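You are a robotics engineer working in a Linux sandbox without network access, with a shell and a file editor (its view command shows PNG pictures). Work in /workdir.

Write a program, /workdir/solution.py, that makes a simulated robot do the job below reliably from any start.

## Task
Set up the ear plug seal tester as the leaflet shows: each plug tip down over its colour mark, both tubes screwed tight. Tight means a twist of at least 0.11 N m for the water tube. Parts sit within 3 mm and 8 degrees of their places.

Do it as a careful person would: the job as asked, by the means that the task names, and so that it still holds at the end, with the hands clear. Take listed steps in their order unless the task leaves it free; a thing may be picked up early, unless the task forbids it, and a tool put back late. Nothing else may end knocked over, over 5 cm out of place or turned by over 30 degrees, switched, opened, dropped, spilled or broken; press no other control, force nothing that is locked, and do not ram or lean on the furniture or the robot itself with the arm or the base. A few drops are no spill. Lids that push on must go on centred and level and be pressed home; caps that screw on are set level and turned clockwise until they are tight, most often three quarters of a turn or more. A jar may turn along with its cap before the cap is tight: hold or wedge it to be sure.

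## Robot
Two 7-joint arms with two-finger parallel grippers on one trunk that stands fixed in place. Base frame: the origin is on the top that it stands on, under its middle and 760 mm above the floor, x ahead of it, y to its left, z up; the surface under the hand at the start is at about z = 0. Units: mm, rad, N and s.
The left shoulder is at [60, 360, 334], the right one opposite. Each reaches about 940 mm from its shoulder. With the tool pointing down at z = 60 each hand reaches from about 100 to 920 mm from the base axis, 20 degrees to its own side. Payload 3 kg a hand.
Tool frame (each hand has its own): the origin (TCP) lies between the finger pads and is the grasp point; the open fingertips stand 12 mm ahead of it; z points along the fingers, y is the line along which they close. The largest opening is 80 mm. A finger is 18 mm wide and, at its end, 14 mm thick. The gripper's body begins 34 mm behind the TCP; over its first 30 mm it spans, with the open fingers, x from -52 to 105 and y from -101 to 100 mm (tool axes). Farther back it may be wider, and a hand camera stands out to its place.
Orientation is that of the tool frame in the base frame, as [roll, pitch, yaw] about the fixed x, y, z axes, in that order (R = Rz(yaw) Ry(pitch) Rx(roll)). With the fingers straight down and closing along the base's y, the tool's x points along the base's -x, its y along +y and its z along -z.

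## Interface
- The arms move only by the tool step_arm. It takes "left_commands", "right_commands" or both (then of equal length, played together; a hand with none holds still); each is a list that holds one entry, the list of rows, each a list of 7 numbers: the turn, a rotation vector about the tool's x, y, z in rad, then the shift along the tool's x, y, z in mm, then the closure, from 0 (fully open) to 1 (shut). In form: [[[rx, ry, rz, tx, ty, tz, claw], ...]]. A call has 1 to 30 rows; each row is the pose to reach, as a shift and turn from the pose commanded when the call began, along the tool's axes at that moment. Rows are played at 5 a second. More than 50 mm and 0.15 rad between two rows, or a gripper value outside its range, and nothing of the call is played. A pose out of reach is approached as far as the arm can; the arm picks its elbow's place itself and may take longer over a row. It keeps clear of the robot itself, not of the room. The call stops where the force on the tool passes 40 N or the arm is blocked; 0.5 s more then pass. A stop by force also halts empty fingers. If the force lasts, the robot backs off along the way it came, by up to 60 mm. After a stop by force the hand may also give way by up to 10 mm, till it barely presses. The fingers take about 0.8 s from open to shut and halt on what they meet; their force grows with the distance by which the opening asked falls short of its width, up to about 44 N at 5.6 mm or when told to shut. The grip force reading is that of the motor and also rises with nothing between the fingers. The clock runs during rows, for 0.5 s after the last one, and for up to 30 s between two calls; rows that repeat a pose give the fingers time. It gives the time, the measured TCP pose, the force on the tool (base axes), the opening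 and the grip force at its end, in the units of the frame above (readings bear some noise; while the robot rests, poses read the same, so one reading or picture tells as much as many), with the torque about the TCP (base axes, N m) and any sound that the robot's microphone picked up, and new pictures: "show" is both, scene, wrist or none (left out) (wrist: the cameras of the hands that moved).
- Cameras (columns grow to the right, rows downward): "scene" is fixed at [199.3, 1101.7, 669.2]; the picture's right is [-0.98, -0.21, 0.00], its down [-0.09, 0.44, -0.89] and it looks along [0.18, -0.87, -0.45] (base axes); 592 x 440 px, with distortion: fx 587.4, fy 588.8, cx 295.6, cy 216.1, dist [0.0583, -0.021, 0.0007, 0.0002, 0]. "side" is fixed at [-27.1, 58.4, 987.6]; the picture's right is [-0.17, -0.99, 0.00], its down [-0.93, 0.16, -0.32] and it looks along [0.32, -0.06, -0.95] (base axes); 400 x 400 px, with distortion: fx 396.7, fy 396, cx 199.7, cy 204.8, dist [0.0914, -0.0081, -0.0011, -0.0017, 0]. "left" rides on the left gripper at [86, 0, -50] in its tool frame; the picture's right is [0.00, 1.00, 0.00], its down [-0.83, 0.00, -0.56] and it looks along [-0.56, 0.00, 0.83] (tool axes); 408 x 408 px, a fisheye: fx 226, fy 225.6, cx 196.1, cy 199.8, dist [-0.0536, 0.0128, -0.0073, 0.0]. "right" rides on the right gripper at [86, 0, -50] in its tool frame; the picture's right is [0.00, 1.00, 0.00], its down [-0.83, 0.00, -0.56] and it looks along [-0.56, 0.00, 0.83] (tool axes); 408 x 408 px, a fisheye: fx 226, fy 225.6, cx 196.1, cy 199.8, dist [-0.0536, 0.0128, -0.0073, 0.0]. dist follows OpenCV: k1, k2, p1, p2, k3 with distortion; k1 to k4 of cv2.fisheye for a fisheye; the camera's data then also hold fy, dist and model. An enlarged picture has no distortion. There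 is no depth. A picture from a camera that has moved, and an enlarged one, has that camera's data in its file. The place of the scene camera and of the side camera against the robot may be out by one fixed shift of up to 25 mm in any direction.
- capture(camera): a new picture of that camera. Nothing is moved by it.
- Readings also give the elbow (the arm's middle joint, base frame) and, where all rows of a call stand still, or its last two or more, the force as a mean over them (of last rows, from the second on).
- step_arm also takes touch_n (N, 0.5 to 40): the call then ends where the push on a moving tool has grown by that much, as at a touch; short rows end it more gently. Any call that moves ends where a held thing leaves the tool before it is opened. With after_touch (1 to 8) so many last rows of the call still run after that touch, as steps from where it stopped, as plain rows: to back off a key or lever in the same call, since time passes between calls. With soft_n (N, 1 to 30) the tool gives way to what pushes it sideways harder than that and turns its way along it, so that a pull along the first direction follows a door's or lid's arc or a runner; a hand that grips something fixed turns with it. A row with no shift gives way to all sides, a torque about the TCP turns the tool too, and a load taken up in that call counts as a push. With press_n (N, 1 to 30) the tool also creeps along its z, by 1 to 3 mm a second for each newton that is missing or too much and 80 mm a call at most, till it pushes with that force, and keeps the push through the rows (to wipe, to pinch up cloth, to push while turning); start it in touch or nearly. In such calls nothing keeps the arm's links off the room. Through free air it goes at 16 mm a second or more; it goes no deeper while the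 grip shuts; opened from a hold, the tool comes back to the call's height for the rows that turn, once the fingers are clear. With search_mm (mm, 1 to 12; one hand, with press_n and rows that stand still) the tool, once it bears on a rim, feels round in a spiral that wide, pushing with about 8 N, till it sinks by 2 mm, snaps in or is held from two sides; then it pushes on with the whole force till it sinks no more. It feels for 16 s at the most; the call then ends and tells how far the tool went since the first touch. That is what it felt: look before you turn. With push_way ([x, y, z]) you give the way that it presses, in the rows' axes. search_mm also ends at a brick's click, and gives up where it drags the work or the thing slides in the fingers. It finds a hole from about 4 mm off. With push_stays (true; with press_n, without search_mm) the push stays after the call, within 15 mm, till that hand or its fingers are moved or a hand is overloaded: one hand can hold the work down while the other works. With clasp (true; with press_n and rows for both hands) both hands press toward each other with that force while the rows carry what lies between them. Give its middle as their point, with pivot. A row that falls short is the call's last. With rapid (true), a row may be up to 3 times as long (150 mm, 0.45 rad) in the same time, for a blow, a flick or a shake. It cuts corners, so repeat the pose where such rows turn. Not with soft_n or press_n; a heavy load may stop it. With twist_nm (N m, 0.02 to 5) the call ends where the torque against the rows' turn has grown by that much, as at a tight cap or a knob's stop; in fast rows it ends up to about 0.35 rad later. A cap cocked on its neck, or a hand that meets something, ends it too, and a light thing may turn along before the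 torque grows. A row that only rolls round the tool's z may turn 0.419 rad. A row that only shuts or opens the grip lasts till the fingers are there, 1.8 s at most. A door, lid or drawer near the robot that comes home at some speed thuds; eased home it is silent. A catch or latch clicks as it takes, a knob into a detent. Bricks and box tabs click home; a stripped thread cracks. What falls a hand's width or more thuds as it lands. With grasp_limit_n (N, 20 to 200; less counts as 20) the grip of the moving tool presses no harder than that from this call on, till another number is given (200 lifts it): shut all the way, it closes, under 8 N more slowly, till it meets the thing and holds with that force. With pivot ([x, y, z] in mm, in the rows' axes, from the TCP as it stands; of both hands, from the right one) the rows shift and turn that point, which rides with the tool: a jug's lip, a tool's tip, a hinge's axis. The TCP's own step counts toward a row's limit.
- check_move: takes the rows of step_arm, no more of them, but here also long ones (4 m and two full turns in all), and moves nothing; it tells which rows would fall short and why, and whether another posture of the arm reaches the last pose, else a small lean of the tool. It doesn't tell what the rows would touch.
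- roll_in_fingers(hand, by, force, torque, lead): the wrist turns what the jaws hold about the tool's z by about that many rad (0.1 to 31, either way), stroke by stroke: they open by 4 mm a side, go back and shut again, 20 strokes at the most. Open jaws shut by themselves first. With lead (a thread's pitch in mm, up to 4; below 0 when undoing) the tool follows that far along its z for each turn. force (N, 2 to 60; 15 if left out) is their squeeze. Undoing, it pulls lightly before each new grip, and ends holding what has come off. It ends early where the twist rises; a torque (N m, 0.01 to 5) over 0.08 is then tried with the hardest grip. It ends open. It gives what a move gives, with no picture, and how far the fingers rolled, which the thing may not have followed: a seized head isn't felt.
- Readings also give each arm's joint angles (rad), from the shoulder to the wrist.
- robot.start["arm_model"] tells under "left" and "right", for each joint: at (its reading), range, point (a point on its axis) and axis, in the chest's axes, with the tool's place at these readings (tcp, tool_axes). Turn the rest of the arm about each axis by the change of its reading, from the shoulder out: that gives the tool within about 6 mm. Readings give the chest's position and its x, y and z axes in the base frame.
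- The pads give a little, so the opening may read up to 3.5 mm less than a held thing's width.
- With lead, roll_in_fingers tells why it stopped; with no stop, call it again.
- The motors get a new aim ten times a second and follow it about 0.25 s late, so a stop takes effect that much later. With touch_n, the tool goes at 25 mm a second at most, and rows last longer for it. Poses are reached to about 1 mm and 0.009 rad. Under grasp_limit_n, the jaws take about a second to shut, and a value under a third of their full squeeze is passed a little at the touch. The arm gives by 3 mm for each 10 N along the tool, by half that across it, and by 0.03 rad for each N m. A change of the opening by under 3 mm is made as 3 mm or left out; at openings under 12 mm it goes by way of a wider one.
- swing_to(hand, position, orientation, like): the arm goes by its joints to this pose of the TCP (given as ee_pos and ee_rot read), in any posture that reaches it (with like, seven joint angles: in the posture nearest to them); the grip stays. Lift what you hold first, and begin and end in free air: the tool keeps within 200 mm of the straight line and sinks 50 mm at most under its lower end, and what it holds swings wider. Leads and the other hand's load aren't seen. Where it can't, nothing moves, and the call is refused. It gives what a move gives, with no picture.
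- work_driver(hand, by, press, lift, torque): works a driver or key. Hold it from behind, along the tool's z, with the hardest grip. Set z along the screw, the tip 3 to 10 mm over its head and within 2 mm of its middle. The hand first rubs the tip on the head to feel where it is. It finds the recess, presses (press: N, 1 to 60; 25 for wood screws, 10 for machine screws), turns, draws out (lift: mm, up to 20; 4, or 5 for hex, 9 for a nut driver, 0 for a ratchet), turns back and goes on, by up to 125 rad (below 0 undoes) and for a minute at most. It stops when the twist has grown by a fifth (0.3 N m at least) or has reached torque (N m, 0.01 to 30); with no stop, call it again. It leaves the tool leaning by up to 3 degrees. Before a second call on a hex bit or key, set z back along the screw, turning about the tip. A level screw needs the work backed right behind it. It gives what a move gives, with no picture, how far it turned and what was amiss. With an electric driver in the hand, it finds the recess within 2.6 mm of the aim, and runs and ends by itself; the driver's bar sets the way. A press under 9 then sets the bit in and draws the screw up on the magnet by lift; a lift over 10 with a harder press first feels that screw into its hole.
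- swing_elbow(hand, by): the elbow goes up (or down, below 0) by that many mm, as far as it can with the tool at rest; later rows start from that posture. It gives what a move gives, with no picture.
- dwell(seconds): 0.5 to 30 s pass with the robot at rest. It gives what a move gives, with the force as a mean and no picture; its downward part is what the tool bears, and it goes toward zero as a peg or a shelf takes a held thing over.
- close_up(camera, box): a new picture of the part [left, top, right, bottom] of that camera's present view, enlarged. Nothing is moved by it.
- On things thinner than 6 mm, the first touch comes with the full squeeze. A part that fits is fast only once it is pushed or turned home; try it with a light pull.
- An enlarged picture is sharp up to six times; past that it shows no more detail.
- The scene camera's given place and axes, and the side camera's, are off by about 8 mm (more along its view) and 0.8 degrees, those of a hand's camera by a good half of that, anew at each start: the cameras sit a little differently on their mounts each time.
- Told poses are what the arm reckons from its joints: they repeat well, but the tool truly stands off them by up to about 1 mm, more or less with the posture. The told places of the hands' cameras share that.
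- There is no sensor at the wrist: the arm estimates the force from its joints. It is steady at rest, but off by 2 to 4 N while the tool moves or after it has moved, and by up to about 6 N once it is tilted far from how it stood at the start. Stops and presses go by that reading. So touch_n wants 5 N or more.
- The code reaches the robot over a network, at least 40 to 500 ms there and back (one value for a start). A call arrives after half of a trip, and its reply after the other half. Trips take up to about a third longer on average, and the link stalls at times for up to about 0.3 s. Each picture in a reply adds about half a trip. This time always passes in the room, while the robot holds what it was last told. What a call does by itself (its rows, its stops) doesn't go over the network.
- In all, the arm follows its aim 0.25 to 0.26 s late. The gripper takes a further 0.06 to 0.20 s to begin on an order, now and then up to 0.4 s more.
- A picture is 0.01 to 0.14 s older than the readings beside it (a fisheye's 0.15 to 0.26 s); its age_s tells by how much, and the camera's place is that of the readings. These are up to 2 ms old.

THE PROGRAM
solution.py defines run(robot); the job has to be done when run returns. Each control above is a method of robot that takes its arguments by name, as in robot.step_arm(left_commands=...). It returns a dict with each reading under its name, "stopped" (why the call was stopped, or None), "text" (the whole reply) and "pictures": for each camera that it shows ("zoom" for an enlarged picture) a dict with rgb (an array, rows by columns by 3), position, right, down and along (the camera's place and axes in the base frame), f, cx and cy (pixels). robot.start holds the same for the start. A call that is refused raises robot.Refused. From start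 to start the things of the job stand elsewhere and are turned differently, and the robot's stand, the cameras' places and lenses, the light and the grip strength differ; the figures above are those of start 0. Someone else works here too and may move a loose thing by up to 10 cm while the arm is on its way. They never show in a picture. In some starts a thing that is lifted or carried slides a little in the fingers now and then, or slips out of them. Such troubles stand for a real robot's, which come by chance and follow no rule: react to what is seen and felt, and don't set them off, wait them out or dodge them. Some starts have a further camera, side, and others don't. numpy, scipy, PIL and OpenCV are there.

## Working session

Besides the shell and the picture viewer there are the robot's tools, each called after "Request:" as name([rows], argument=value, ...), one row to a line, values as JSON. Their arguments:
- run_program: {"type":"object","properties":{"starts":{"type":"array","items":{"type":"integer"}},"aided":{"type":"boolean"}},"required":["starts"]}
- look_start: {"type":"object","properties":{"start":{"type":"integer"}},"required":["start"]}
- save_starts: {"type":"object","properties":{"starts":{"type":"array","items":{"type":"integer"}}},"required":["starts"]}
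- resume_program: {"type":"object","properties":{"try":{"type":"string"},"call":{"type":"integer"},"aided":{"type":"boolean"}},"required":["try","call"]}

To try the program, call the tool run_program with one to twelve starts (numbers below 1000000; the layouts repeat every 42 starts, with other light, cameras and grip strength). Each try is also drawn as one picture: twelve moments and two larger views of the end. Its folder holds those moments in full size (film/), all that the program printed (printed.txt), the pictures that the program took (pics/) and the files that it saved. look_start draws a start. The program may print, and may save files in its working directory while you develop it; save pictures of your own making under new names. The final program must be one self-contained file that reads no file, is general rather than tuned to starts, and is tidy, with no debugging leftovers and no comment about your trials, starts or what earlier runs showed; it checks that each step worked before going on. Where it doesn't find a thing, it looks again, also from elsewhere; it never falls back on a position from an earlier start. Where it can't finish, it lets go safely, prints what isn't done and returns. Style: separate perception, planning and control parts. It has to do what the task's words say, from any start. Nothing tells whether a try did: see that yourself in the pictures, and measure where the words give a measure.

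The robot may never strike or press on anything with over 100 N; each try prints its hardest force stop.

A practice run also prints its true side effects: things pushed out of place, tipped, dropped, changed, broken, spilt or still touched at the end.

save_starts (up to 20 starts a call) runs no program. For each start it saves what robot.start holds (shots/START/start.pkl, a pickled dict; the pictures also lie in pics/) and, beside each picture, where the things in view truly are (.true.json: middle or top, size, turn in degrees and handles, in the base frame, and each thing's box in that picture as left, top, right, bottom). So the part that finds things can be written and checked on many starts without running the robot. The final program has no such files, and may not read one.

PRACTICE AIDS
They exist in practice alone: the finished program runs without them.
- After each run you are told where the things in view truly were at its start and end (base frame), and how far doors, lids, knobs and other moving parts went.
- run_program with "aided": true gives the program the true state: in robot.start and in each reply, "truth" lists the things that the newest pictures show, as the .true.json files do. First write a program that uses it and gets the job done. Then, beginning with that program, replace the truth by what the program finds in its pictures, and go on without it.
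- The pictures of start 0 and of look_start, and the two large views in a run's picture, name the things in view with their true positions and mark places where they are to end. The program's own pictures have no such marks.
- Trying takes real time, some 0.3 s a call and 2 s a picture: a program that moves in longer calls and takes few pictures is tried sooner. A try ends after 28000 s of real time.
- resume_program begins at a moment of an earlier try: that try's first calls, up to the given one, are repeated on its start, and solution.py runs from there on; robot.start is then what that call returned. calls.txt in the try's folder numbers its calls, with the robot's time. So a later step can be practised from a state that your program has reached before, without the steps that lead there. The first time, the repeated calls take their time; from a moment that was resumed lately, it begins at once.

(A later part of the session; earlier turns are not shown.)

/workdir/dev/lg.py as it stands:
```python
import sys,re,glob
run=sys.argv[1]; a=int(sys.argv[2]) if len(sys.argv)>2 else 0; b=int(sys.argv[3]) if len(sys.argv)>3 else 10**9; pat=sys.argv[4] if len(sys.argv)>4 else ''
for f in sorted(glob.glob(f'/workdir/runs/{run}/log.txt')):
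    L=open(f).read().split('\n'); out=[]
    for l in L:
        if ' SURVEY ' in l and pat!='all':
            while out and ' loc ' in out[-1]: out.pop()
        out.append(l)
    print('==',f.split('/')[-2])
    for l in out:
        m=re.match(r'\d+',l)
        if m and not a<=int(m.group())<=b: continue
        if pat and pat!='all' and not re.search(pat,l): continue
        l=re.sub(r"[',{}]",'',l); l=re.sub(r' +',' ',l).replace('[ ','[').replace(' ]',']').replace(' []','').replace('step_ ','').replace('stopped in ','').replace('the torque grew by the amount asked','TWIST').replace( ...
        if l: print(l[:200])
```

```bash
cd /workdir/dev; python3 lg.py 041_start266005 | tail -120; ls ../runs/041_start266005 ../runs/041_start266005/film
```

```text
306 475 seat yellow plug [293.6 34.9 107.] t4 r0.00 | err [-71.4 59.9 92.] t79 #120
335 491 SURVEY 4/4 cpu 9
335 491 SETBACK no yellow plug was found within reach
338 532 tester deck [297.3 0.2 76.9] t0 r0.65 | err [0.3 0.2 -0.1] t0 #145 yaw -0.1
339 532 seat canal [297.5 -33.5 81.8] t0 r0.79 | err [0.5 -0.5 -0.2] t0 #146
342 535 tester deck [297.2 0.3 76.9] t0 r0.63 | err [0.2 0.3 -0.1] t0 #147 yaw -0.1
343 535 seat yellow plug [293. 35.4 107.3] t5 r0.00 | err [-72. 60.4 92.3] t79 #148
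344 535 loc yellow plug [290.3 33.4 110.] t38 r0.00 | err [-74.7 58.4 95.] t79 #149
348 543 tester deck [297.7 0.4 77.] t0 r0.63 | err [0.7 0.4 -0.] t0 #150 yaw 0.0
349 543 seat yellow plug [293.4 33. 107.] t10 r0.00 | err [-71.6 58. 92.] t79 #151
378 559 SURVEY 4/4 cpu 10
378 559 SETBACK no yellow plug was found within reach
381 600 tester deck [297.3 0.4 76.9] t0 r0.65 | err [0.3 0.4 -0.1] t0 #176 yaw -0.1
382 600 seat canal [297.6 -33.2 81.9] t0 r0.80 | err [0.6 -0.2 -0.1] t0 #177
385 603 tester deck [297.5 -0.1 77.] t0 r0.62 | err [0.5 -0.1 -0.] t0 #178 yaw -0.1
386 603 seat yellow plug [298.1 34.3 97.6] t9 r0.00 | err [-66.9 59.3 82.6] t79 #179
387 603 loc yellow plug [296.1 34.2 98.3] t35 r0.00 | err [-68.9 59.2 83.3] t79 #180
391 612 tester deck [297.8 0.2 77.] t0 r0.64 | err [0.8 0.2 -0.] t0 #181 yaw -0.0
392 612 seat yellow plug [293.5 33. 107.3] t9 r0.00 | err [-71.5 58. 92.3] t79 #182
423 630 SURVEY 4/4 cpu 11
423 630 SETBACK no yellow plug was found within reach
426 670 tester deck [297.5 0. 76.9] t0 r0.64 | err [0.5 0. -0.1] t0 #209 yaw -0.1
427 670 seat canal [297.7 -33.6 81.9] t0 r0.78 | err [0.7 -0.6 -0.1] t0 #210
430 674 tester deck [297.5 0.2 76.9] t0 r0.63 | err [0.5 0.2 -0.1] t0 #211 yaw -0.1
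431 674 seat yellow plug [293.1 35.4 107.5] t5 r0.00 | err [-71.9 60.4 92.5] t79 #212
432 674 loc yellow plug [290.2 33.4 110.8] t38 r0.00 | err [-74.8 58.4 95.8] t79 #213
436 682 tester deck [297.7 0.6 77.] t0 r0.63 | err [0.7 0.6 -0.] t0 #214 yaw -0.1
437 682 seat yellow plug [293.6 34.7 106.8] t7 r0.00 | err [-71.4 59.7 91.8] t79 #215
467 699 SURVEY 4/4 cpu 9
467 699 SETBACK no yellow plug was found within reach
470 739 tester deck [297.6 0.1 76.9] t0 r0.66 | err [0.6 0.1 -0.1] t0 #241 yaw -0.2
471 739 seat canal [297.6 -33.5 82.] t0 r0.78 | err [0.6 -0.5 0.] t0 #242
474 742 tester deck [297.4 0.1 76.9] t0 r0.61 | err [0.4 0.1 -0.1] t0 #243 yaw -0.1
475 742 seat yellow plug [298.9 33.8 96.4] t10 r0.00 | err [-66.1 58.8 81.4] t79 #244
476 742 loc yellow plug [297.6 34. 95.3] t38 r0.00 | err [-67.4 59. 80.3] t79 #245
480 750 tester deck [297.9 0.8 76.9] t0 r0.62 | err [0.9 0.8 -0.1] t0 #246 yaw 0.0
481 750 seat yellow plug [293.7 35. 106.6] t9 r0.00 | err [-71.3 60. 91.6] t79 #247
510 767 SURVEY 4/4 cpu 10
510 767 SETBACK no yellow plug was found within reach
513 808 tester deck [297.3 0.2 76.9] t0 r0.65 | err [0.3 0.2 -0.1] t0 #272 yaw -0.1
514 808 seat canal [297.5 -33.4 81.9] t0 r0.77 | err [0.5 -0.4 -0.1] t0 #273
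517 811 tester deck [297.4 0.1 76.9] t0 r0.62 | err [0.4 0.1 -0.1] t0 #274 yaw -0.0
518 811 seat yellow plug [293. 34. 106.9] t5 r0.00 | err [-72. 59. 91.9] t79 #275
519 811 loc yellow plug [291.4 33.2 108.4] t38 r0.00 | err [-73.6 58.2 93.4] t79 #276
523 819 tester deck [297.8 0.5 77.] t0 r0.63 | err [0.8 0.5 -0.] t0 #277 yaw 0.0
524 819 seat yellow plug [292.9 34.2 106.9] t9 r0.00 | err [-72.1 59.2 91.9] t79 #278
554 835 SURVEY 4/4 cpu 9
554 835 SETBACK no yellow plug was found within reach
557 875 tester deck [297.3 0.4 76.9] t0 r0.64 | err [0.3 0.4 -0.1] t0 #304 yaw -0.1
558 875 seat canal [297.6 -33.2 81.9] t0 r0.80 | err [0.6 -0.2 -0.1] t0 #305
561 878 tester deck [297.3 0.4 76.9] t0 r0.61 | err [0.3 0.4 -0.1] t0 #306 yaw -0.1
562 878 seat yellow plug [297.7 34.6 96.9] t9 r0.00 | err [-67.3 59.6 81.9] t79 #307
563 878 loc yellow plug [298.5 33.5 96.2] t44 r0.00 | err [-66.5 58.5 81.2] t79 #308
567 887 tester deck [297.8 0.2 77.] t0 r0.64 | err [0.8 0.2 -0.] t0 #309 yaw 0.1
568 887 seat yellow plug [300. 35.1 94.7] t8 r0.00 | err [-65. 60.1 79.7] t79 #310
598 903 SURVEY 4/4 cpu 9
598 903 SETBACK no yellow plug was found within reach
601 941 tester deck [297.4 0.2 76.9] t0 r0.64 | err [0.4 0.2 -0.1] t0 #336 yaw -0.2
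602 941 seat canal [297.7 -33.3 81.5] t0 r0.76 | err [0.7 -0.3 -0.5] t0 #337
605 944 tester deck [297.3 0.1 77.] t0 r0.64 | err [0.3 0.1 -0.] t0 #338 yaw -0.0
606 944 seat yellow plug [297.7 34. 96.9] t9 r0.00 | err [-67.3 59. 81.9] t79 #339
607 944 loc yellow plug [298.3 34.9 97.] t42 r0.00 | err [-66.7 59.9 82.] t79 #340
611 952 tester deck [297.8 0.2 77.] t0 r0.60 | err [0.8 0.2 -0.] t0 #341 yaw 0.0
612 952 seat yellow plug [293.4 32.9 107.4] t9 r0.00 | err [-71.6 57.9 92.4] t79 #342
643 969 SURVEY 4/4 cpu 9
643 969 SETBACK no yellow plug was found within reach
646 1009 tester deck [297.5 0.2 76.9] t0 r0.65 | err [0.5 0.2 -0.1] t0 #369 yaw -0.1
647 1009 seat canal [297.8 -33.4 81.8] t0 r0.77 | err [0.8 -0.4 -0.2] t0 #370
650 1012 tester deck [297.2 0.5 76.9] t0 r0.61 | err [0.2 0.5 -0.1] t0 #371 yaw -0.2
651 1012 seat yellow plug [296.6 34.8 97.4] t11 r0.00 | err [-68.4 59.8 82.4] t79 #372
652 1012 loc yellow plug [298. 33.5 97.] t44 r0.00 | err [-67. 58.5 82.] t79 #373
656 1021 tester deck [297.7 0.4 76.9] t0 r0.61 | err [0.7 0.4 -0.1] t0 #374 yaw 0.1
657 1021 seat yellow plug [293.2 33.1 107.4] t10 r0.00 | err [-71.8 58.1 92.4] t79 #375
686 1037 SURVEY 4/4 cpu 8
686 1037 SETBACK no yellow plug was found within reach
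689 1074 tester deck [297.4 0.1 76.9] t0 r0.63 | err [0.4 0.1 -0.1] t0 #400 yaw -0.2
690 1074 seat canal [297.6 -33.6 81.8] t0 r0.77 | err [0.6 -0.6 -0.2] t0 #401
693 1077 tester deck [297. 0.4 76.9] t0 r0.63 | err [0. 0.4 -0.1] t0 #402 yaw -0.1
694 1077 seat yellow plug [296.5 34.9 95.7] t9 r0.00 | err [-68.5 59.9 80.7] t79 #403
695 1077 loc yellow plug [298.5 34.4 96.1] t43 r0.00 | err [-66.5 59.4 81.1] t79 #404
699 1085 tester deck [297.6 0.2 77.] t0 r0.64 | err [0.6 0.2 0.] t0 #405 yaw -0.0
700 1085 seat yellow plug [293.4 34.2 106.8] t8 r0.00 | err [-71.6 59.2 91.8] t79 #406
731 1102 SURVEY 4/4 cpu 9
731 1102 SETBACK no yellow plug was found within reach
734 1143 tester deck [297.4 0.3 76.9] t0 r0.64 | err [0.4 0.3 -0.1] t0 #433 yaw -0.1
735 1143 seat canal [297.6 -33.3 81.9] t0 r0.79 | err [0.6 -0.3 -0.1] t0 #434
738 1146 tester deck [297.1 0.4 76.9] t0 r0.61 | err [0.1 0.4 -0.1] t0 #435 yaw -0.1
739 1146 seat yellow plug [298.7 34.3 96.7] t8 r0.00 | err [-66.3 59.3 81.7] t79 #436
740 1146 loc yellow plug [299.1 38.5 83.9] t79 r0.34 | err [-65.9 63.5 68.9] t79 #437
744 1154 tester deck [297.7 0.6 77.] t0 r0.67 | err [0.7 0.6 -0.] t0 #438 yaw 0.0
745 1154 seat yellow plug [293.4 34.8 106.9] t8 r0.00 | err [-71.6 59.8 91.9] t79 #439
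774 1169 SURVEY 4/4 cpu 8
774 1169 SETBACK no yellow plug was found within reach
777 1209 tester deck [297.4 -0. 76.9] t0 r0.63 | err [0.4 -0. -0.1] t0 #464 yaw -0.1
778 1209 seat canal [297.6 -33.6 81.8] t0 r0.78 | err [0.6 -0.6 -0.2] t0 #465
781 1213 tester deck [297.4 0.3 76.9] t0 r0.62 | err [0.4 0.3 -0.1] t0 #466 yaw -0.1
782 1213 seat yellow plug [293.1 34.4 107.1] t6 r0.00 | err [-71.9 59.4 92.1] t79 #467
783 1213 loc yellow plug [289.6 33.5 111.9] t38 r0.00 | err [-75.4 58.5 96.9] t79 #468
787 1221 tester deck [297.5 0.5 77.] t0 r0.64 | err [0.5 0.5 -0.] t0 #469 yaw 0.0
788 1221 seat yellow plug [293.4 34.5 106.8] t9 r0.00 | err [-71.6 59.5 91.8] t79 #470
818 1238 SURVEY 4/4 cpu 9
818 1238 SETBACK no yellow plug was found within reach
821 1278 tester deck [297.6 0.2 76.9] t0 r0.64 | err [0.6 0.2 -0.1] t0 #496 yaw -0.1
822 1278 seat canal [297.8 -33.4 82.] t0 r0.79 | err [0.8 -0.4 -0.] t0 #497
825 1281 tester deck [297.5 0.2 76.9] t0 r0.63 | err [0.5 0.2 -0.1] t0 #498 yaw -0.1
826 1281 seat yellow plug [293.1 33.9 106.4] t11 r0.00 | err [-71.9 58.9 91.4] t79 #499
827 1281 loc yellow plug [291.6 33.3 108.4] t38 r0.00 | err [-73.4 58.3 93.4] t79 #500
831 1289 tester deck [297.7 0.4 77.] t0 r0.65 | err [0.7 0.4 -0.] t0 #501 yaw 0.0
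832 1289 seat yellow plug [294.2 34.4 103.7] t9 r0.00 | err [-70.8 59.4 88.7] t79 #502
861 1305 SURVEY 4/4 cpu 8
861 1305 SETBACK no yellow plug was found within reach
864 1345 tester deck [297.5 0.1 76.9] t0 r0.64 | err [0.5 0.1 -0.1] t0 #527 yaw -0.1
865 1345 seat canal [297.7 -33.5 81.8] t0 r0.79 | err [0.7 -0.5 -0.2] t0 #528
868 1349 tester deck [297.2 0.3 76.9] t0 r0.63 | err [0.2 0.3 -0.1] t0 #529 yaw -0.1
869 1349 seat yellow plug [299.6 34.1 94.8] t9 r0.00 | err [-65.4 59.1 79.8] t79 #530
870 1349 loc yellow plug [299.2 33.6 94.9] t43 r0.00 | err [-65.8 58.6 79.9] t79 #531
874 1357 tester deck [297.7 0.4 76.9] t0 r0.64 | err [0.7 0.4 -0.1] t0 #532 yaw 0.1
875 1357 seat yellow plug [293.5 35.4 107.1] t5 r0.00 | err [-71.5 60.4 92.1] t79 #533
904 1373 SURVEY 4/4 cpu 8
904 1373 SETBACK no yellow plug was found within reach
../runs/041_start266005:
calls.txt
film
film.png
log.pkl
log.txt
pics
printed.txt
solution.py
sw.pkl

../runs/041_start266005/film:
00_0s.png
01_36s.png
02_73s.png
03_129s.png
04_201s.png
05_278s.png
06_383s.png
07_559s.png
08_742s.png
09_1008s.png
10_1208s.png
11_1412s.png
```

```bash
cd /workdir/dev; wc -l src/*; cat src/70_job.py
```

```text
    99 src/00_head.py
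    68 src/05_solid.py
   143 src/10_shapes.py
    19 src/15_seats.py
   310 src/20_edges.py
   193 src/30_scene.py
   249 src/40_kin.py
   268 src/50_plan.py
   169 src/60_arm.py
   516 src/70_job.py
  2034 total


class Crew:
    """Moves the two arms about the scene, one at a time, while the other rests out of the way."""

    def __init__(self, robot):
        link = Link(robot)
        self.arms = [Arm(link, "left"), Arm(link, "right")]
        self.pedestals = [solid for arm in self.arms for solid in arm.chain.pedestal()]
        self.scene = Scene(shift([*SEARCH_CENTRE, BOARD_LEVEL]))

    def other(self, arm):
        return self.arms[arm is self.arms[0]]

    def space(self, arm, other_joints, solids, cramped=False):
        """What an arm keeps clear of; a cramped space does with smaller safety margins."""
        other = self.other(arm)
        hand = [solid.moved(other.chain.tool(other_joints)) for solid in other.body()]
        solids = [solid.padded(-cramped * min(solid.pad, 3)) for solid in solids]
        solids += [solid.padded(SELF_CLEARANCE - cramped * (8 if solid.rounded else 26)) for solid in self.pedestals]
        return Space(solids, other.chain.solids(other_joints) + hand)

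    def admits(self, arm, pose, opening):
        """Close to its pedestals, the robot itself is asked whether it lets a hand take a pose."""
        gap = Space(self.pedestals, floor=-np.inf).clearance(hand_solids(opening), pose[None], 40.0)[0]
        return gap > SELF_CLEARANCE + 5 or arm.can_reach(pose, opening)

    def router(self, arm):
        return Router(arm.chain, self.space(arm, self.other(arm).joints, self.scene.solids() + [CLUTTER]), arm.body())

    def clear(self, arm):
        """Lifts the hand, and what it holds, out of the clutter; where it cannot rise, it first backs out a little."""
        for retreat in (0, 30, 30):
            if raised(arm.pose, arm.body(), 0)[2, 3] < arm.pose[2, 3] + 4:
                return
            if retreat:
                arm.move(arm.pose @ shift(-retreat * Z), pace=6)
            arm.move(raised(arm.pose, arm.body(), 0))

    def withdraw(self, arm):
        """Frees a hand that may be among things, and takes it up out of the clutter."""
        if arm.closure == 1:
            arm.open(arm.gap + 12)
        if arm.pose[2, 3] < 180:
            arm.move(arm.pose @ shift(-45 * Z), pace=8)
        self.clear(arm)

    def swing(self, arm, goal, pose=None):
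        """Swings to a posture leg by leg, with a new route where a leg is refused or ends in another posture."""
        self.clear(arm)
        barred = []
        for _ in range(6):
            route = self.router(arm).route(arm.joints, goal, barred)
            if route is None:
                break
            for index, leg in enumerate(zip(route, route[1:]), 2):
                try:
                    if not arm.swing(leg[1], pose if index == len(route) else None):
                        raise Setback("the arm was stopped on its way")
                except Refusal:
                    barred.append(np.array(leg))
                    break
                if index == len(route):
                    return
                if np.abs(arm.joints - leg[1])[[1, 3, 4, 5]].max() > 0.3:
                    break
        raise Setback("the arm found no clear way")

    def park(self, arm):
        if norm(spot(arm.pose) - spot(arm.chain.tool(arm.rest))) > 20:
            self.swing(arm, arm.rest)

    def travel(self, arm, pose, like):
        """Brings the tool to rest at a pose over the clutter, in a posture like the one given."""
        self.park(self.other(arm))
        goal = arm.chain.follow(like, pose)
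        if goal is None:
            goal, _ = self.router(arm).posture(pose, like)
        if goal is None:
            raise Setback("the arm does not reach")
        self.swing(arm, goal, pose)
        arm.move(pose)

    def view(self, arm, target, distance, yaw, tilt, aside):
        """Points an arm's camera at a target, from as near the given side as it can; returns whether it could."""
        self.park(self.other(arm))
        router = self.router(arm)
        for change in (0, 0.25, -0.25, 0.5, -0.5):
            pose = viewpoint(target, distance, yaw + change, tilt, aside)
            posture, strain = router.posture(pose, arm.joints)
            if strain < 4 and router.space.clearance(router.body, pose[None])[0] > 15:
                self.travel(arm, pose, posture)
                return True
        return False


class Scout:
    """Takes the hand cameras to where they can see, and keeps the scene up to date."""

    def __init__(self, crew):
        self.crew, self.refuted = crew, []

    def lookouts(self):
        """The arms in the order in which they are sent to look: a sound camera first, then the one that is nearer."""
        return sorted(self.crew.arms, key=lambda arm: (arm.dazzled, arm.pose[2, 3]))

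    def stations(self, arms):
        """Visits places from which a camera looks straight down; yields the arm and the point under it."""
        for (x, y, yaw), arm in itertools.product(STATIONS, arms):
            below = spot(self.crew.scene.bench, [x, y * arm.sign, -BOARD_LEVEL])
            if self.crew.view(arm, below, 380, yaw * arm.sign, 0.598, 0):
                yield arm, below

    def find_stand(self, arm):
        """A picture of the stand and its pose in it."""
        for _ in self.stations([arm]):
            for offset in (0 * X, 140 * Y, -140 * Y, 120 * X):
                point = spot(self.crew.scene.stand) + offset
                picture = arm.look_round(point + 30 * Z, 135)
                stand = seek(STAND, shift(point) @ resting_poses(STAND), [picture], 90)
                if stand.score > 0.45 and Match(STAND, stand.pose, picture, 1).share > 0.8:
                    return picture, stand.pose
        raise Setback("the stand is nowhere to be seen")

    def calibrate(self, arm):
        """Measures the camera's mount and cast from views of the stand; returns the colours of the stand's marks."""
        sightings = [self.find_stand(arm)]
        for yaw, tilt in ((0, 0.1), (-1.3, 0.5), (-2.6, 0.35)):
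            stand = Part(STAND, levelled(sightings[0][1], BOARD_LEVEL))
            if self.crew.view(arm, stand.middle, 230, yaw * arm.sign, tilt, 0.12):
                picture = arm.look_at(stand, 4)
                sightings.append((picture, seek(STAND, stand.pose[None], [picture], 15).pose))
        correction, pose = calibrate(sightings, BOARD_LEVEL)
        ratings = [rating(STAND, p.pose @ inverse(correction) @ inverse(p.pose) @ pose, p) for p, _ in sightings]
        if len(ratings) < 3 or min(ratings) < 0.4:
            raise Setback("the views of the stand do not agree")
        arm.mount, self.crew.scene = arm.mount @ correction, Scene(pose)
        arm.cast, arm.dazzled = colour_cast(sightings), is_burnt_out(sightings[1][0])
        return mark_colours(*sightings[1])

    def confirm(self, arm, guess, blinds):
        """The part that an enlarged picture shows at a guess, rated lower if it is unlikely or was wrong before."""
        scene = self.crew.scene
        picture = arm.look_at(guess, 10, blinds)
        part = locate(guess, [picture], scene, 8)
        wrong = sum(p.shape is part.shape and norm(p.middle - part.middle) < 15 for p in self.refuted)
        part.score *= 0.8 ** wrong * credibility(part, picture, scene.tester() + scene.loose)
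        return part

    def survey(self, shapes, known):
        """Looks the bench over, from more and more places, till it is sure of a part for each of the shapes."""
        scene = self.crew.scene
        scene.loose, doubtful, missing = list(known), [], list(shapes)
        stations = self.stations(self.lookouts())
        while missing and (station := next(stations, None)):
            arm, below = station
            blinds = [solid for part in scene.tester()[1:] + scene.loose for solid in part.solids()]
            blinds += scene.room + self.crew.pedestals
            tiles = [arm.look_round(below + [x, y, 0], 120, blinds) for x in (-165, 0, 165) for y in (-165, 0, 165)]
            for shape in (DECK, TUBE, CANAL, *PLUGS.values(), CUP):
                for guess in candidates(shape, tiles, scene)[:4] if shape in missing else []:
                    if shape not in missing or guess.score < 0.8 * FAINT:
                        break
                    part = self.confirm(arm, guess, blinds)
                    (scene.loose if part.is_sure else doubtful).append(part)
                    if part.is_sure:
                        missing.remove(shape)
                        for hiding in [blinds] + [tile.blinds for tile in tiles]:
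                            hiding += part.solids()
        for part in sorted(doubtful, key=lambda part: -part.score):
            if part.shape in missing and part.score > FAINT and all(is_distinct(part, p) for p in scene.loose):
                missing.remove(part.shape)
                scene.loose.append(part)

    def look_again(self, arm, part, earlier):
        """A loose part, measured anew from where the hand is, and the pictures taken of it so far."""
        scene = self.crew.scene
        pictures = earlier + [arm.look_at(part, 10, scene.room + blinds_of(scene.tester() + scene.loose))]
        found = locate(part, pictures, scene, 12)
        unmoved = norm(found.middle - part.middle) < 2.5 and angle_between(found.axis, part.axis) < 0.2
        if found.score < (0.8 * FAINT if unmoved else 0.77 * part.shape.sure):
            self.refuted.append(part)
            raise Setback(f"the {part.shape.name} is no longer where it was")
        return found, pictures

    def look_in_hand(self, arm):
        part = arm.load()
        found = locate_held(part, arm.look_at(part, 7, blinds_of(self.crew.scene.tester())), arm.pose)
        if found.score < FAINT:
            raise Setback(f"the {part.shape.name} sits in the fingers in an unknown way")
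        arm.held = Part(part.shape, inverse(arm.pose) @ found.pose)

    def look_at_tester(self, arm, seat=None, reach=8.0):
        """Measures where the tester is, past what may be at a seat; returns whether it was seen."""
        scene = self.crew.scene
        mark = [part for part in scene.tester() if not part.shape.is_round][-1]
        over = [part for part in scene.tester() if part.middle[2] > mark.middle[2]]
        blinds = blinds_of(over + ([arm.load()] if arm.held else [scene.seated(seat)]))
        poses = turn(Z, np.arange(-reach, reach + 1, 4) / 90, mark.middle) @ mark.pose
        pictures = [arm.look_at(mark, reach / 2, blinds)]
        found = likeliest([best_fit(mark.shape, [mark.pose], pictures, doubt=LEVEL),
                           seek(mark.shape, poses, pictures, reach, doubt=LEVEL)])
        if found.is_sure:
            scene.stand = levelled(found.pose @ inverse(mark.pose) @ scene.stand, BOARD_LEVEL)
        return found.is_sure

    def look_at_seat(self, arm, seat):
        """The part that is seen at a seat; a plug or a canal that isn't home may have keeled over there."""
        scene = self.crew.scene
        part = scene.seated(seat)
        blinds = blinds_of([other for other in scene.tester() if norm(other.middle - part.middle) > 1])
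        found = locate_seated(part, arm.look_at(part, 9, blinds))
        if part.shape in (CUP, DECK, TUBE) or is_home(found, part.pose):
            return found
        return likeliest([found, locate(found, [arm.look_at(part, 16, blinds)], scene, 12)])

    def face_seat(self, arm, seat):
        """Brings a camera over a seat, seeking the tester from high up if it has been moved; returns if it could."""
        scene = self.crew.scene
        for _ in itertools.chain([None], (self.look_at_tester(arm, seat, 120) for _ in self.stations([arm]))):
            if self.crew.view(arm, scene.seated(seat).middle, 220, 0, 0.1, 0) and self.look_at_tester(arm, seat):
                return True
        return False

    def inspect(self, seat):
        """The part that is seen at a seat; where one hand's camera is not sure of any, the other looks as well."""
        seen = []
        for arm in self.lookouts():
            if not any(part.is_sure or arm.dazzled for part in seen) and self.face_seat(arm, seat):
                seen.append(self.look_at_seat(arm, seat))
        if not seen:
            raise Setback("the tester is nowhere to be seen")
        return likeliest(seen)


class Fitter:
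    """Takes the parts one by one and fits them to the tester."""

    def __init__(self, robot):
        self.crew = Crew(robot)
        self.scout, self.shunned, self.trying = Scout(self.crew), [], None
        self.seats, self.proved_tight = leaflet_steps(PLUGS), None

    @property
    def scene(self):
        return self.crew.scene

    def open_seats(self):
        return [seat for seat in self.seats if seat not in self.scene.filled]

    def planner(self, arm, part, cramped):
        space = self.crew.space(arm, self.crew.other(arm).rest, self.scene.solids(but=part), cramped)
        admits, spins = functools.partial(self.crew.admits, arm), around(96 if cramped else 24)
        return Planner(part, arm.chain, arm.joints, space, self.shunned, admits, spins)

    def plan(self, parts, seat, arms):
        """The arm, the part and the plan that bring a part nearer to a seat most easily."""
        best, limit = None, 36
        handicap = {arm: DAZZLED_PRICE * (arm.dazzled and not all(a.dazzled for a in arms)) for arm in arms}
        for cramped in (False, True):
            planners = {(arm, part): self.planner(arm, part, cramped) for arm in arms for part in parts}
            tiers = [(price, goals, part) for part in parts for price, goals in goal_tiers(part, seat, self.scene)]
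            for price, goals, part in sorted(tiers, key=lambda tier: tier[0]):
                goals = list(goals) if price < limit else []
                for arm in arms:
                    if plan := planners[arm, part].plan(goals, price, limit - handicap[arm]):
                        best, limit = (arm, part, plan), plan.cost + handicap[arm]
            if best and (cramped or len(self.shunned) < 2):
                return best
        raise Setback(f"no {seat.shape.name} was found within reach")

    def feel_to(self, arm, pose):
        """Goes to a pose that should be in free air, ready to stop at a touch."""
        free = arm.move(pose, pace=5, touch_n=7)
        if norm(spot(arm.pose) - spot(pose)) > (4.5 if free else 2.5):
            raise Setback("the arm fell short" if free else "the hand touched something on its way")

    def close_in(self, arm, part, seat, plan):
        """Brings the open fingers round a part, measuring it and planning anew on the way."""
        for _ in range(4):
            self.trying = plan.pick.pose
            self.crew.clear(arm)
            arm.open(plan.pick.opening)
            self.crew.travel(arm, raised(plan.pick.near, arm.body(), 45), plan.pick.joints)
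            seen, pictures = self.scout.look_again(arm, part, [])
            self.feel_to(arm, shift(seen.middle - part.middle) @ plan.pick.near)
            part, _ = self.scout.look_again(arm, seen, pictures)
            plan = self.plan([part], seat, [arm])[2]
            if is_close(arm.pose, plan.pick.near, 20, 0.3):
                arm.open(plan.pick.opening)
                arm.move(plan.pick.near)
                self.feel_to(arm, plan.pick.pose)
                return plan
        raise Setback(f"the hand could not line up with the {part.shape.name}")

    def take(self, arm, shape, plan):
        """Grips a part; one that is only to be laid down elsewhere may sit askew between the fingers."""
        if not arm.shut(plan.grip.width, 200 if shape in (DECK, TUBE) else 30, 9 * (plan.goal[2, 2] < 0.5)):
            raise Setback(f"the fingers missed the {shape.name}")
        arm.hold(Part(shape, plan.pick.pose @ inverse(plan.grip.pose)), spot(plan.pick.pose))

    def carry(self, arm, plan, height):
        """Brings the held part to a height over its goal, and returns that goal as it is seen from there."""
        self.trying, is_deck = plan.place.pose, arm.held.shape is DECK
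        offset = inverse(self.scene.stand) @ plan.goal
        arm.rise(12, pace=6)
        top = raised(shift(height * Z) @ plan.place.pose, arm.body(), 25)
        self.crew.travel(arm, top @ shift(70 * is_deck * Y), plan.place.joints)
        if plan.on_tester and not self.scout.look_at_tester(arm):
            raise Setback("the tester is not where it was")
        hover = shift(height * Z) @ self.aim(arm, self.scene.stand @ offset)
        arm.move(shift(max((top - hover)[2, 3], 5) * Z) @ hover)
        self.feel_to(arm, hover)
        if plan.on_tester and not is_deck:
            self.scout.look_at_tester(arm)
        return self.scene.stand @ offset

    def aim(self, arm, goal):
        """The tool pose that puts the part at its goal; for an upright one, by how it is seen to sit in the fingers."""
        if goal[2, 2] > 0.5:
            self.scout.look_in_hand(arm)
        end = over_goal(goal, arm.held, arm.pose)
        if Space(self.scene.solids()).clearance(hand_solids(arm.gap), end[None])[0] < -2:
            raise Setback(f"the {arm.held.shape.name} has shifted too far in the fingers")
        return end

    def lower(self, arm, goal, height):
        """Lines the held part up at a height over its goal and lowers it till it touches."""
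        end = self.aim(arm, goal)
        arm.move(shift(height * Z) @ end)
        arm.move(shift(-2 * Z) @ end, pace=2, touch_n=6)

    def press_in(self, arm, seat, goal, **options):
        """Presses the held part down, harder if it sticks half way in; returns how far over its goal it stays."""
        short = (arm.press(seat.force, **options) @ arm.held.pose - goal)[2, 3]
        for force in (seat.force + 6, seat.force + 14):
            if seat.thread + 1.5 < short < seat.depth - 4:
                short = (arm.press(force) @ arm.held.pose - goal)[2, 3]
        return short

    def insert(self, arm, seat, goal):
        """Lowers the held part into its seat, and feels for the opening if it keeps missing it."""
        for search in ({}, {}, {"search_mm": 3}, {"search_mm": 5}):
            self.lower(arm, goal, seat.depth + 3)
            short = self.press_in(arm, seat, goal, **search)
            if short < seat.thread + 2.3:
                return
            arm.rise(seat.depth + 6 - short, pace=5)
        raise Setback(f"the {seat.shape.name} does not go into its place")

    def screw_tight(self, arm, goal):
        """Turns a water tube down its thread, stroke by stroke, till it is proved tight.

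        The grip is light, so that the fingers slip before the whole tester turns; it grows if a proof fails.
        """
        bottom, grip = (goal @ inverse(arm.held.pose))[2, 3], 20
        screw = np.array([0, 0, 1, 0, 0, THREAD_PITCH / (2 * np.pi)])
        for strokes in range(14):
            self.wind_back(arm, goal)
            self.grip_tube(arm, grip)
            stroke = np.linspace(0, arm.roll_range()[1] - PROOF_STEPS * PROOF_TURN, 31)[1:]
            snug = not arm.play(np.outer(stroke, screw), twist_nm=SNUG)
            if (snug or strokes > 4) and arm.pose[2, 3] < bottom + 2:
                if self.prove_tight(arm, grip):
                    return
                grip += 4
        raise Setback("the water tube does not get tight")

    def wind_back(self, arm, goal):
        """Opens the fingers, turns the wrist back as far as it goes, and centres the hand on the water tube."""
        arm.open(44)
        back = arm.roll_range()[0]
        for _ in range(2):
            arm.play(np.outer(np.arange(1, 9) / 16, [0, 0, back, 0, 0, 0]))
        upright = swing(arm.pose[:3, 2], -Z, spot(arm.pose)) @ arm.pose
        arm.move(shift((spot(goal) - spot(upright)) * (X + Y)) @ upright)

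    def grip_tube(self, arm, grip):
        if arm.closure < 1 and not arm.shut(34, grip):
            raise Setback("the water tube is not on its neck")

    def prove_tight(self, arm, grip):
        """Turns the tube on in small steps; returns whether it bore well over the twist asked twice in a row."""
        twists = [0.0]
        for _ in range(PROOF_STEPS):
            twists.append(self.measure_twist(arm, grip))
            if min(twists[-2:]) > 1.6 * TIGHT:
                print(f"The water tube bore twists of {twists[-2]:.2f} and {twists[-1]:.2f} N m.")
                return True
        return False

    def measure_twist(self, arm, grip):
        """Turns the tube a little further and lets go; returns the twist that it bore, from the drop in torque."""
        self.grip_tube(arm, grip)
        arm.play(np.outer([0.25, 0.5, 0.75, 1, 1, 1], [0, 0, PROOF_TURN, 0, 0, 0]))
        loaded = arm.reading("torque")[2]
        arm.open(44)
        return loaded - arm.reading("torque")[2]

    def let_go(self, arm, approach):
        """Opens the fingers, at first only so far that a lying part comes to rest between them, and draws back."""
        if arm.held and arm.load().axis[2] < 0.5:
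            arm.open(arm.gap + 4.5)
            arm.command("dwell", seconds=2.5)
        arm.open(approach.opening)
        arm.move(arm.pose @ shift(-approach.back * Z), pace=8)

    def put_back(self, arm, pick):
        self.crew.travel(arm, raised(pick.pose, arm.body(), 45), pick.joints)
        if arm.move(shift(20 * Z) @ pick.pose, pace=5, touch_n=6):
            arm.move(shift(-3 * Z) @ pick.pose, pace=2, touch_n=6)
        self.let_go(arm, pick)

    def stage(self, arm, seat, plan):
        depth = seat.depth * plan.on_tester
        goal = self.carry(arm, plan, depth + 10)
        self.lower(arm, goal, depth + 5)
        self.let_go(arm, plan.place)
        self.scene.loose.append(Part(seat.shape, goal))
        if goal[2, 2] < 0.5:
            self.scene.awkward.append(drum(15, (0, 15), spot(plan.pick.pose)[:2]))

    def install(self, arm, seat, plan):
        goal = plan.goal
        if seat.shape not in (CANAL, TUBE) or not is_entered(arm.load(), seat, goal):
            goal = self.carry(arm, plan, seat.depth + 10)
            self.insert(arm, seat, goal)
        else:
            self.press_in(arm, seat, goal)
        if seat.thread:
            self.screw_tight(arm, goal)
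            self.proved_tight = seat
        self.let_go(arm, plan.place)
        self.scout.look_at_tester(arm, seat)
        if not is_home(self.scout.look_at_seat(arm, seat), self.scene.seated(seat).pose):
            raise Setback(f"the {seat.shape.name} does not sit right")
        self.scene.filled.append(seat)
        self.shunned = []

    def transfer(self, seat):
        """Moves one part: onto its seat if it can be gripped for that, else to where it can."""
        parts = [part for part in self.scene.loose if part.shape is seat.shape]
        at_seat = [part for part in parts if norm(part.middle - self.scene.seated(seat).middle) < 30]
        arm, part, plan = self.plan(at_seat or parts, seat, self.crew.arms)
        self.scene.loose.remove(part)
        plan = self.close_in(arm, part, seat, plan)
        self.proved_tight = None
        self.take(arm, seat.shape, plan)
        try:
            (self.install if plan.final else self.stage)(arm, seat, plan)
        finally:
            if arm.held:
                self.put_back(arm, plan.pick)

    def take_stock(self):
        """Frees the hands, then finds the tester and the parts that are still to be fitted."""
        for arm in self.crew.arms:
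            self.crew.withdraw(arm)
        fresh = [arm for arm in self.crew.arms if arm.mount is MOUNT]
        for arm in fresh:
            self.seats = leaflet_steps(self.scout.calibrate(arm))
        askew = [] if fresh else self.check_seats()
        missing = [seat.shape for seat in self.open_seats()]
        for part in askew:
            missing.remove(part.shape)
        self.scout.survey(missing, askew)

    def check_seats(self):
        """Looks at the seat filled last and at the next one; returns the parts that are there but not home."""
        filled, askew = self.scene.filled, []
        for seat in filled[-1:] + self.open_seats()[:1]:
            part = self.scout.inspect(seat)
            home = is_home(part, self.scene.seated(seat).pose)
            if seat in filled and not home:
                filled.remove(seat)
            elif seat not in filled and home and (not seat.thread or seat is self.proved_tight):
                filled.append(seat)
            if seat not in filled and part.is_sure:
                askew.append(part)
        return askew

    def work(self):
        """Fills the seats in their order; takes stock anew after each setback, or a picture that can't be used."""
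        for arm in self.crew.arms:
            arm.rise(max(0, 380 - arm.pose[2, 3]), pace=40)
        known, tries = False, collections.Counter()
        while self.open_seats() and tries[len(self.scene.filled)] < MOST_TRIES:
            tries[len(self.scene.filled)] += 1
            try:
                self.trying = None
                if not known:
                    self.take_stock()
                known = True
                self.transfer(self.open_seats()[0])
            except (Setback, ValueError, IndexError, cv2.error) as setback:
                print(f"Setback: {setback}.")
                known = False
                self.shunned += [] if self.trying is None else [self.trying]

    def finish(self):
        for arm in sorted(self.crew.arms, key=lambda arm: arm.pose[2, 3]):
            try:
                self.crew.withdraw(arm)
                self.crew.park(arm)
            except Setback as setback:
                print(f"The {arm.side} arm is not at rest: {setback}.")
        undone = ", ".join(seat.shape.name for seat in self.open_seats())
        print(f"Not fitted: {undone}." if undone else "The tester is set up.")


def run(robot):
    fitter = Fitter(robot)
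    try:
        fitter.work()
    finally:
        fitter.finish()
```

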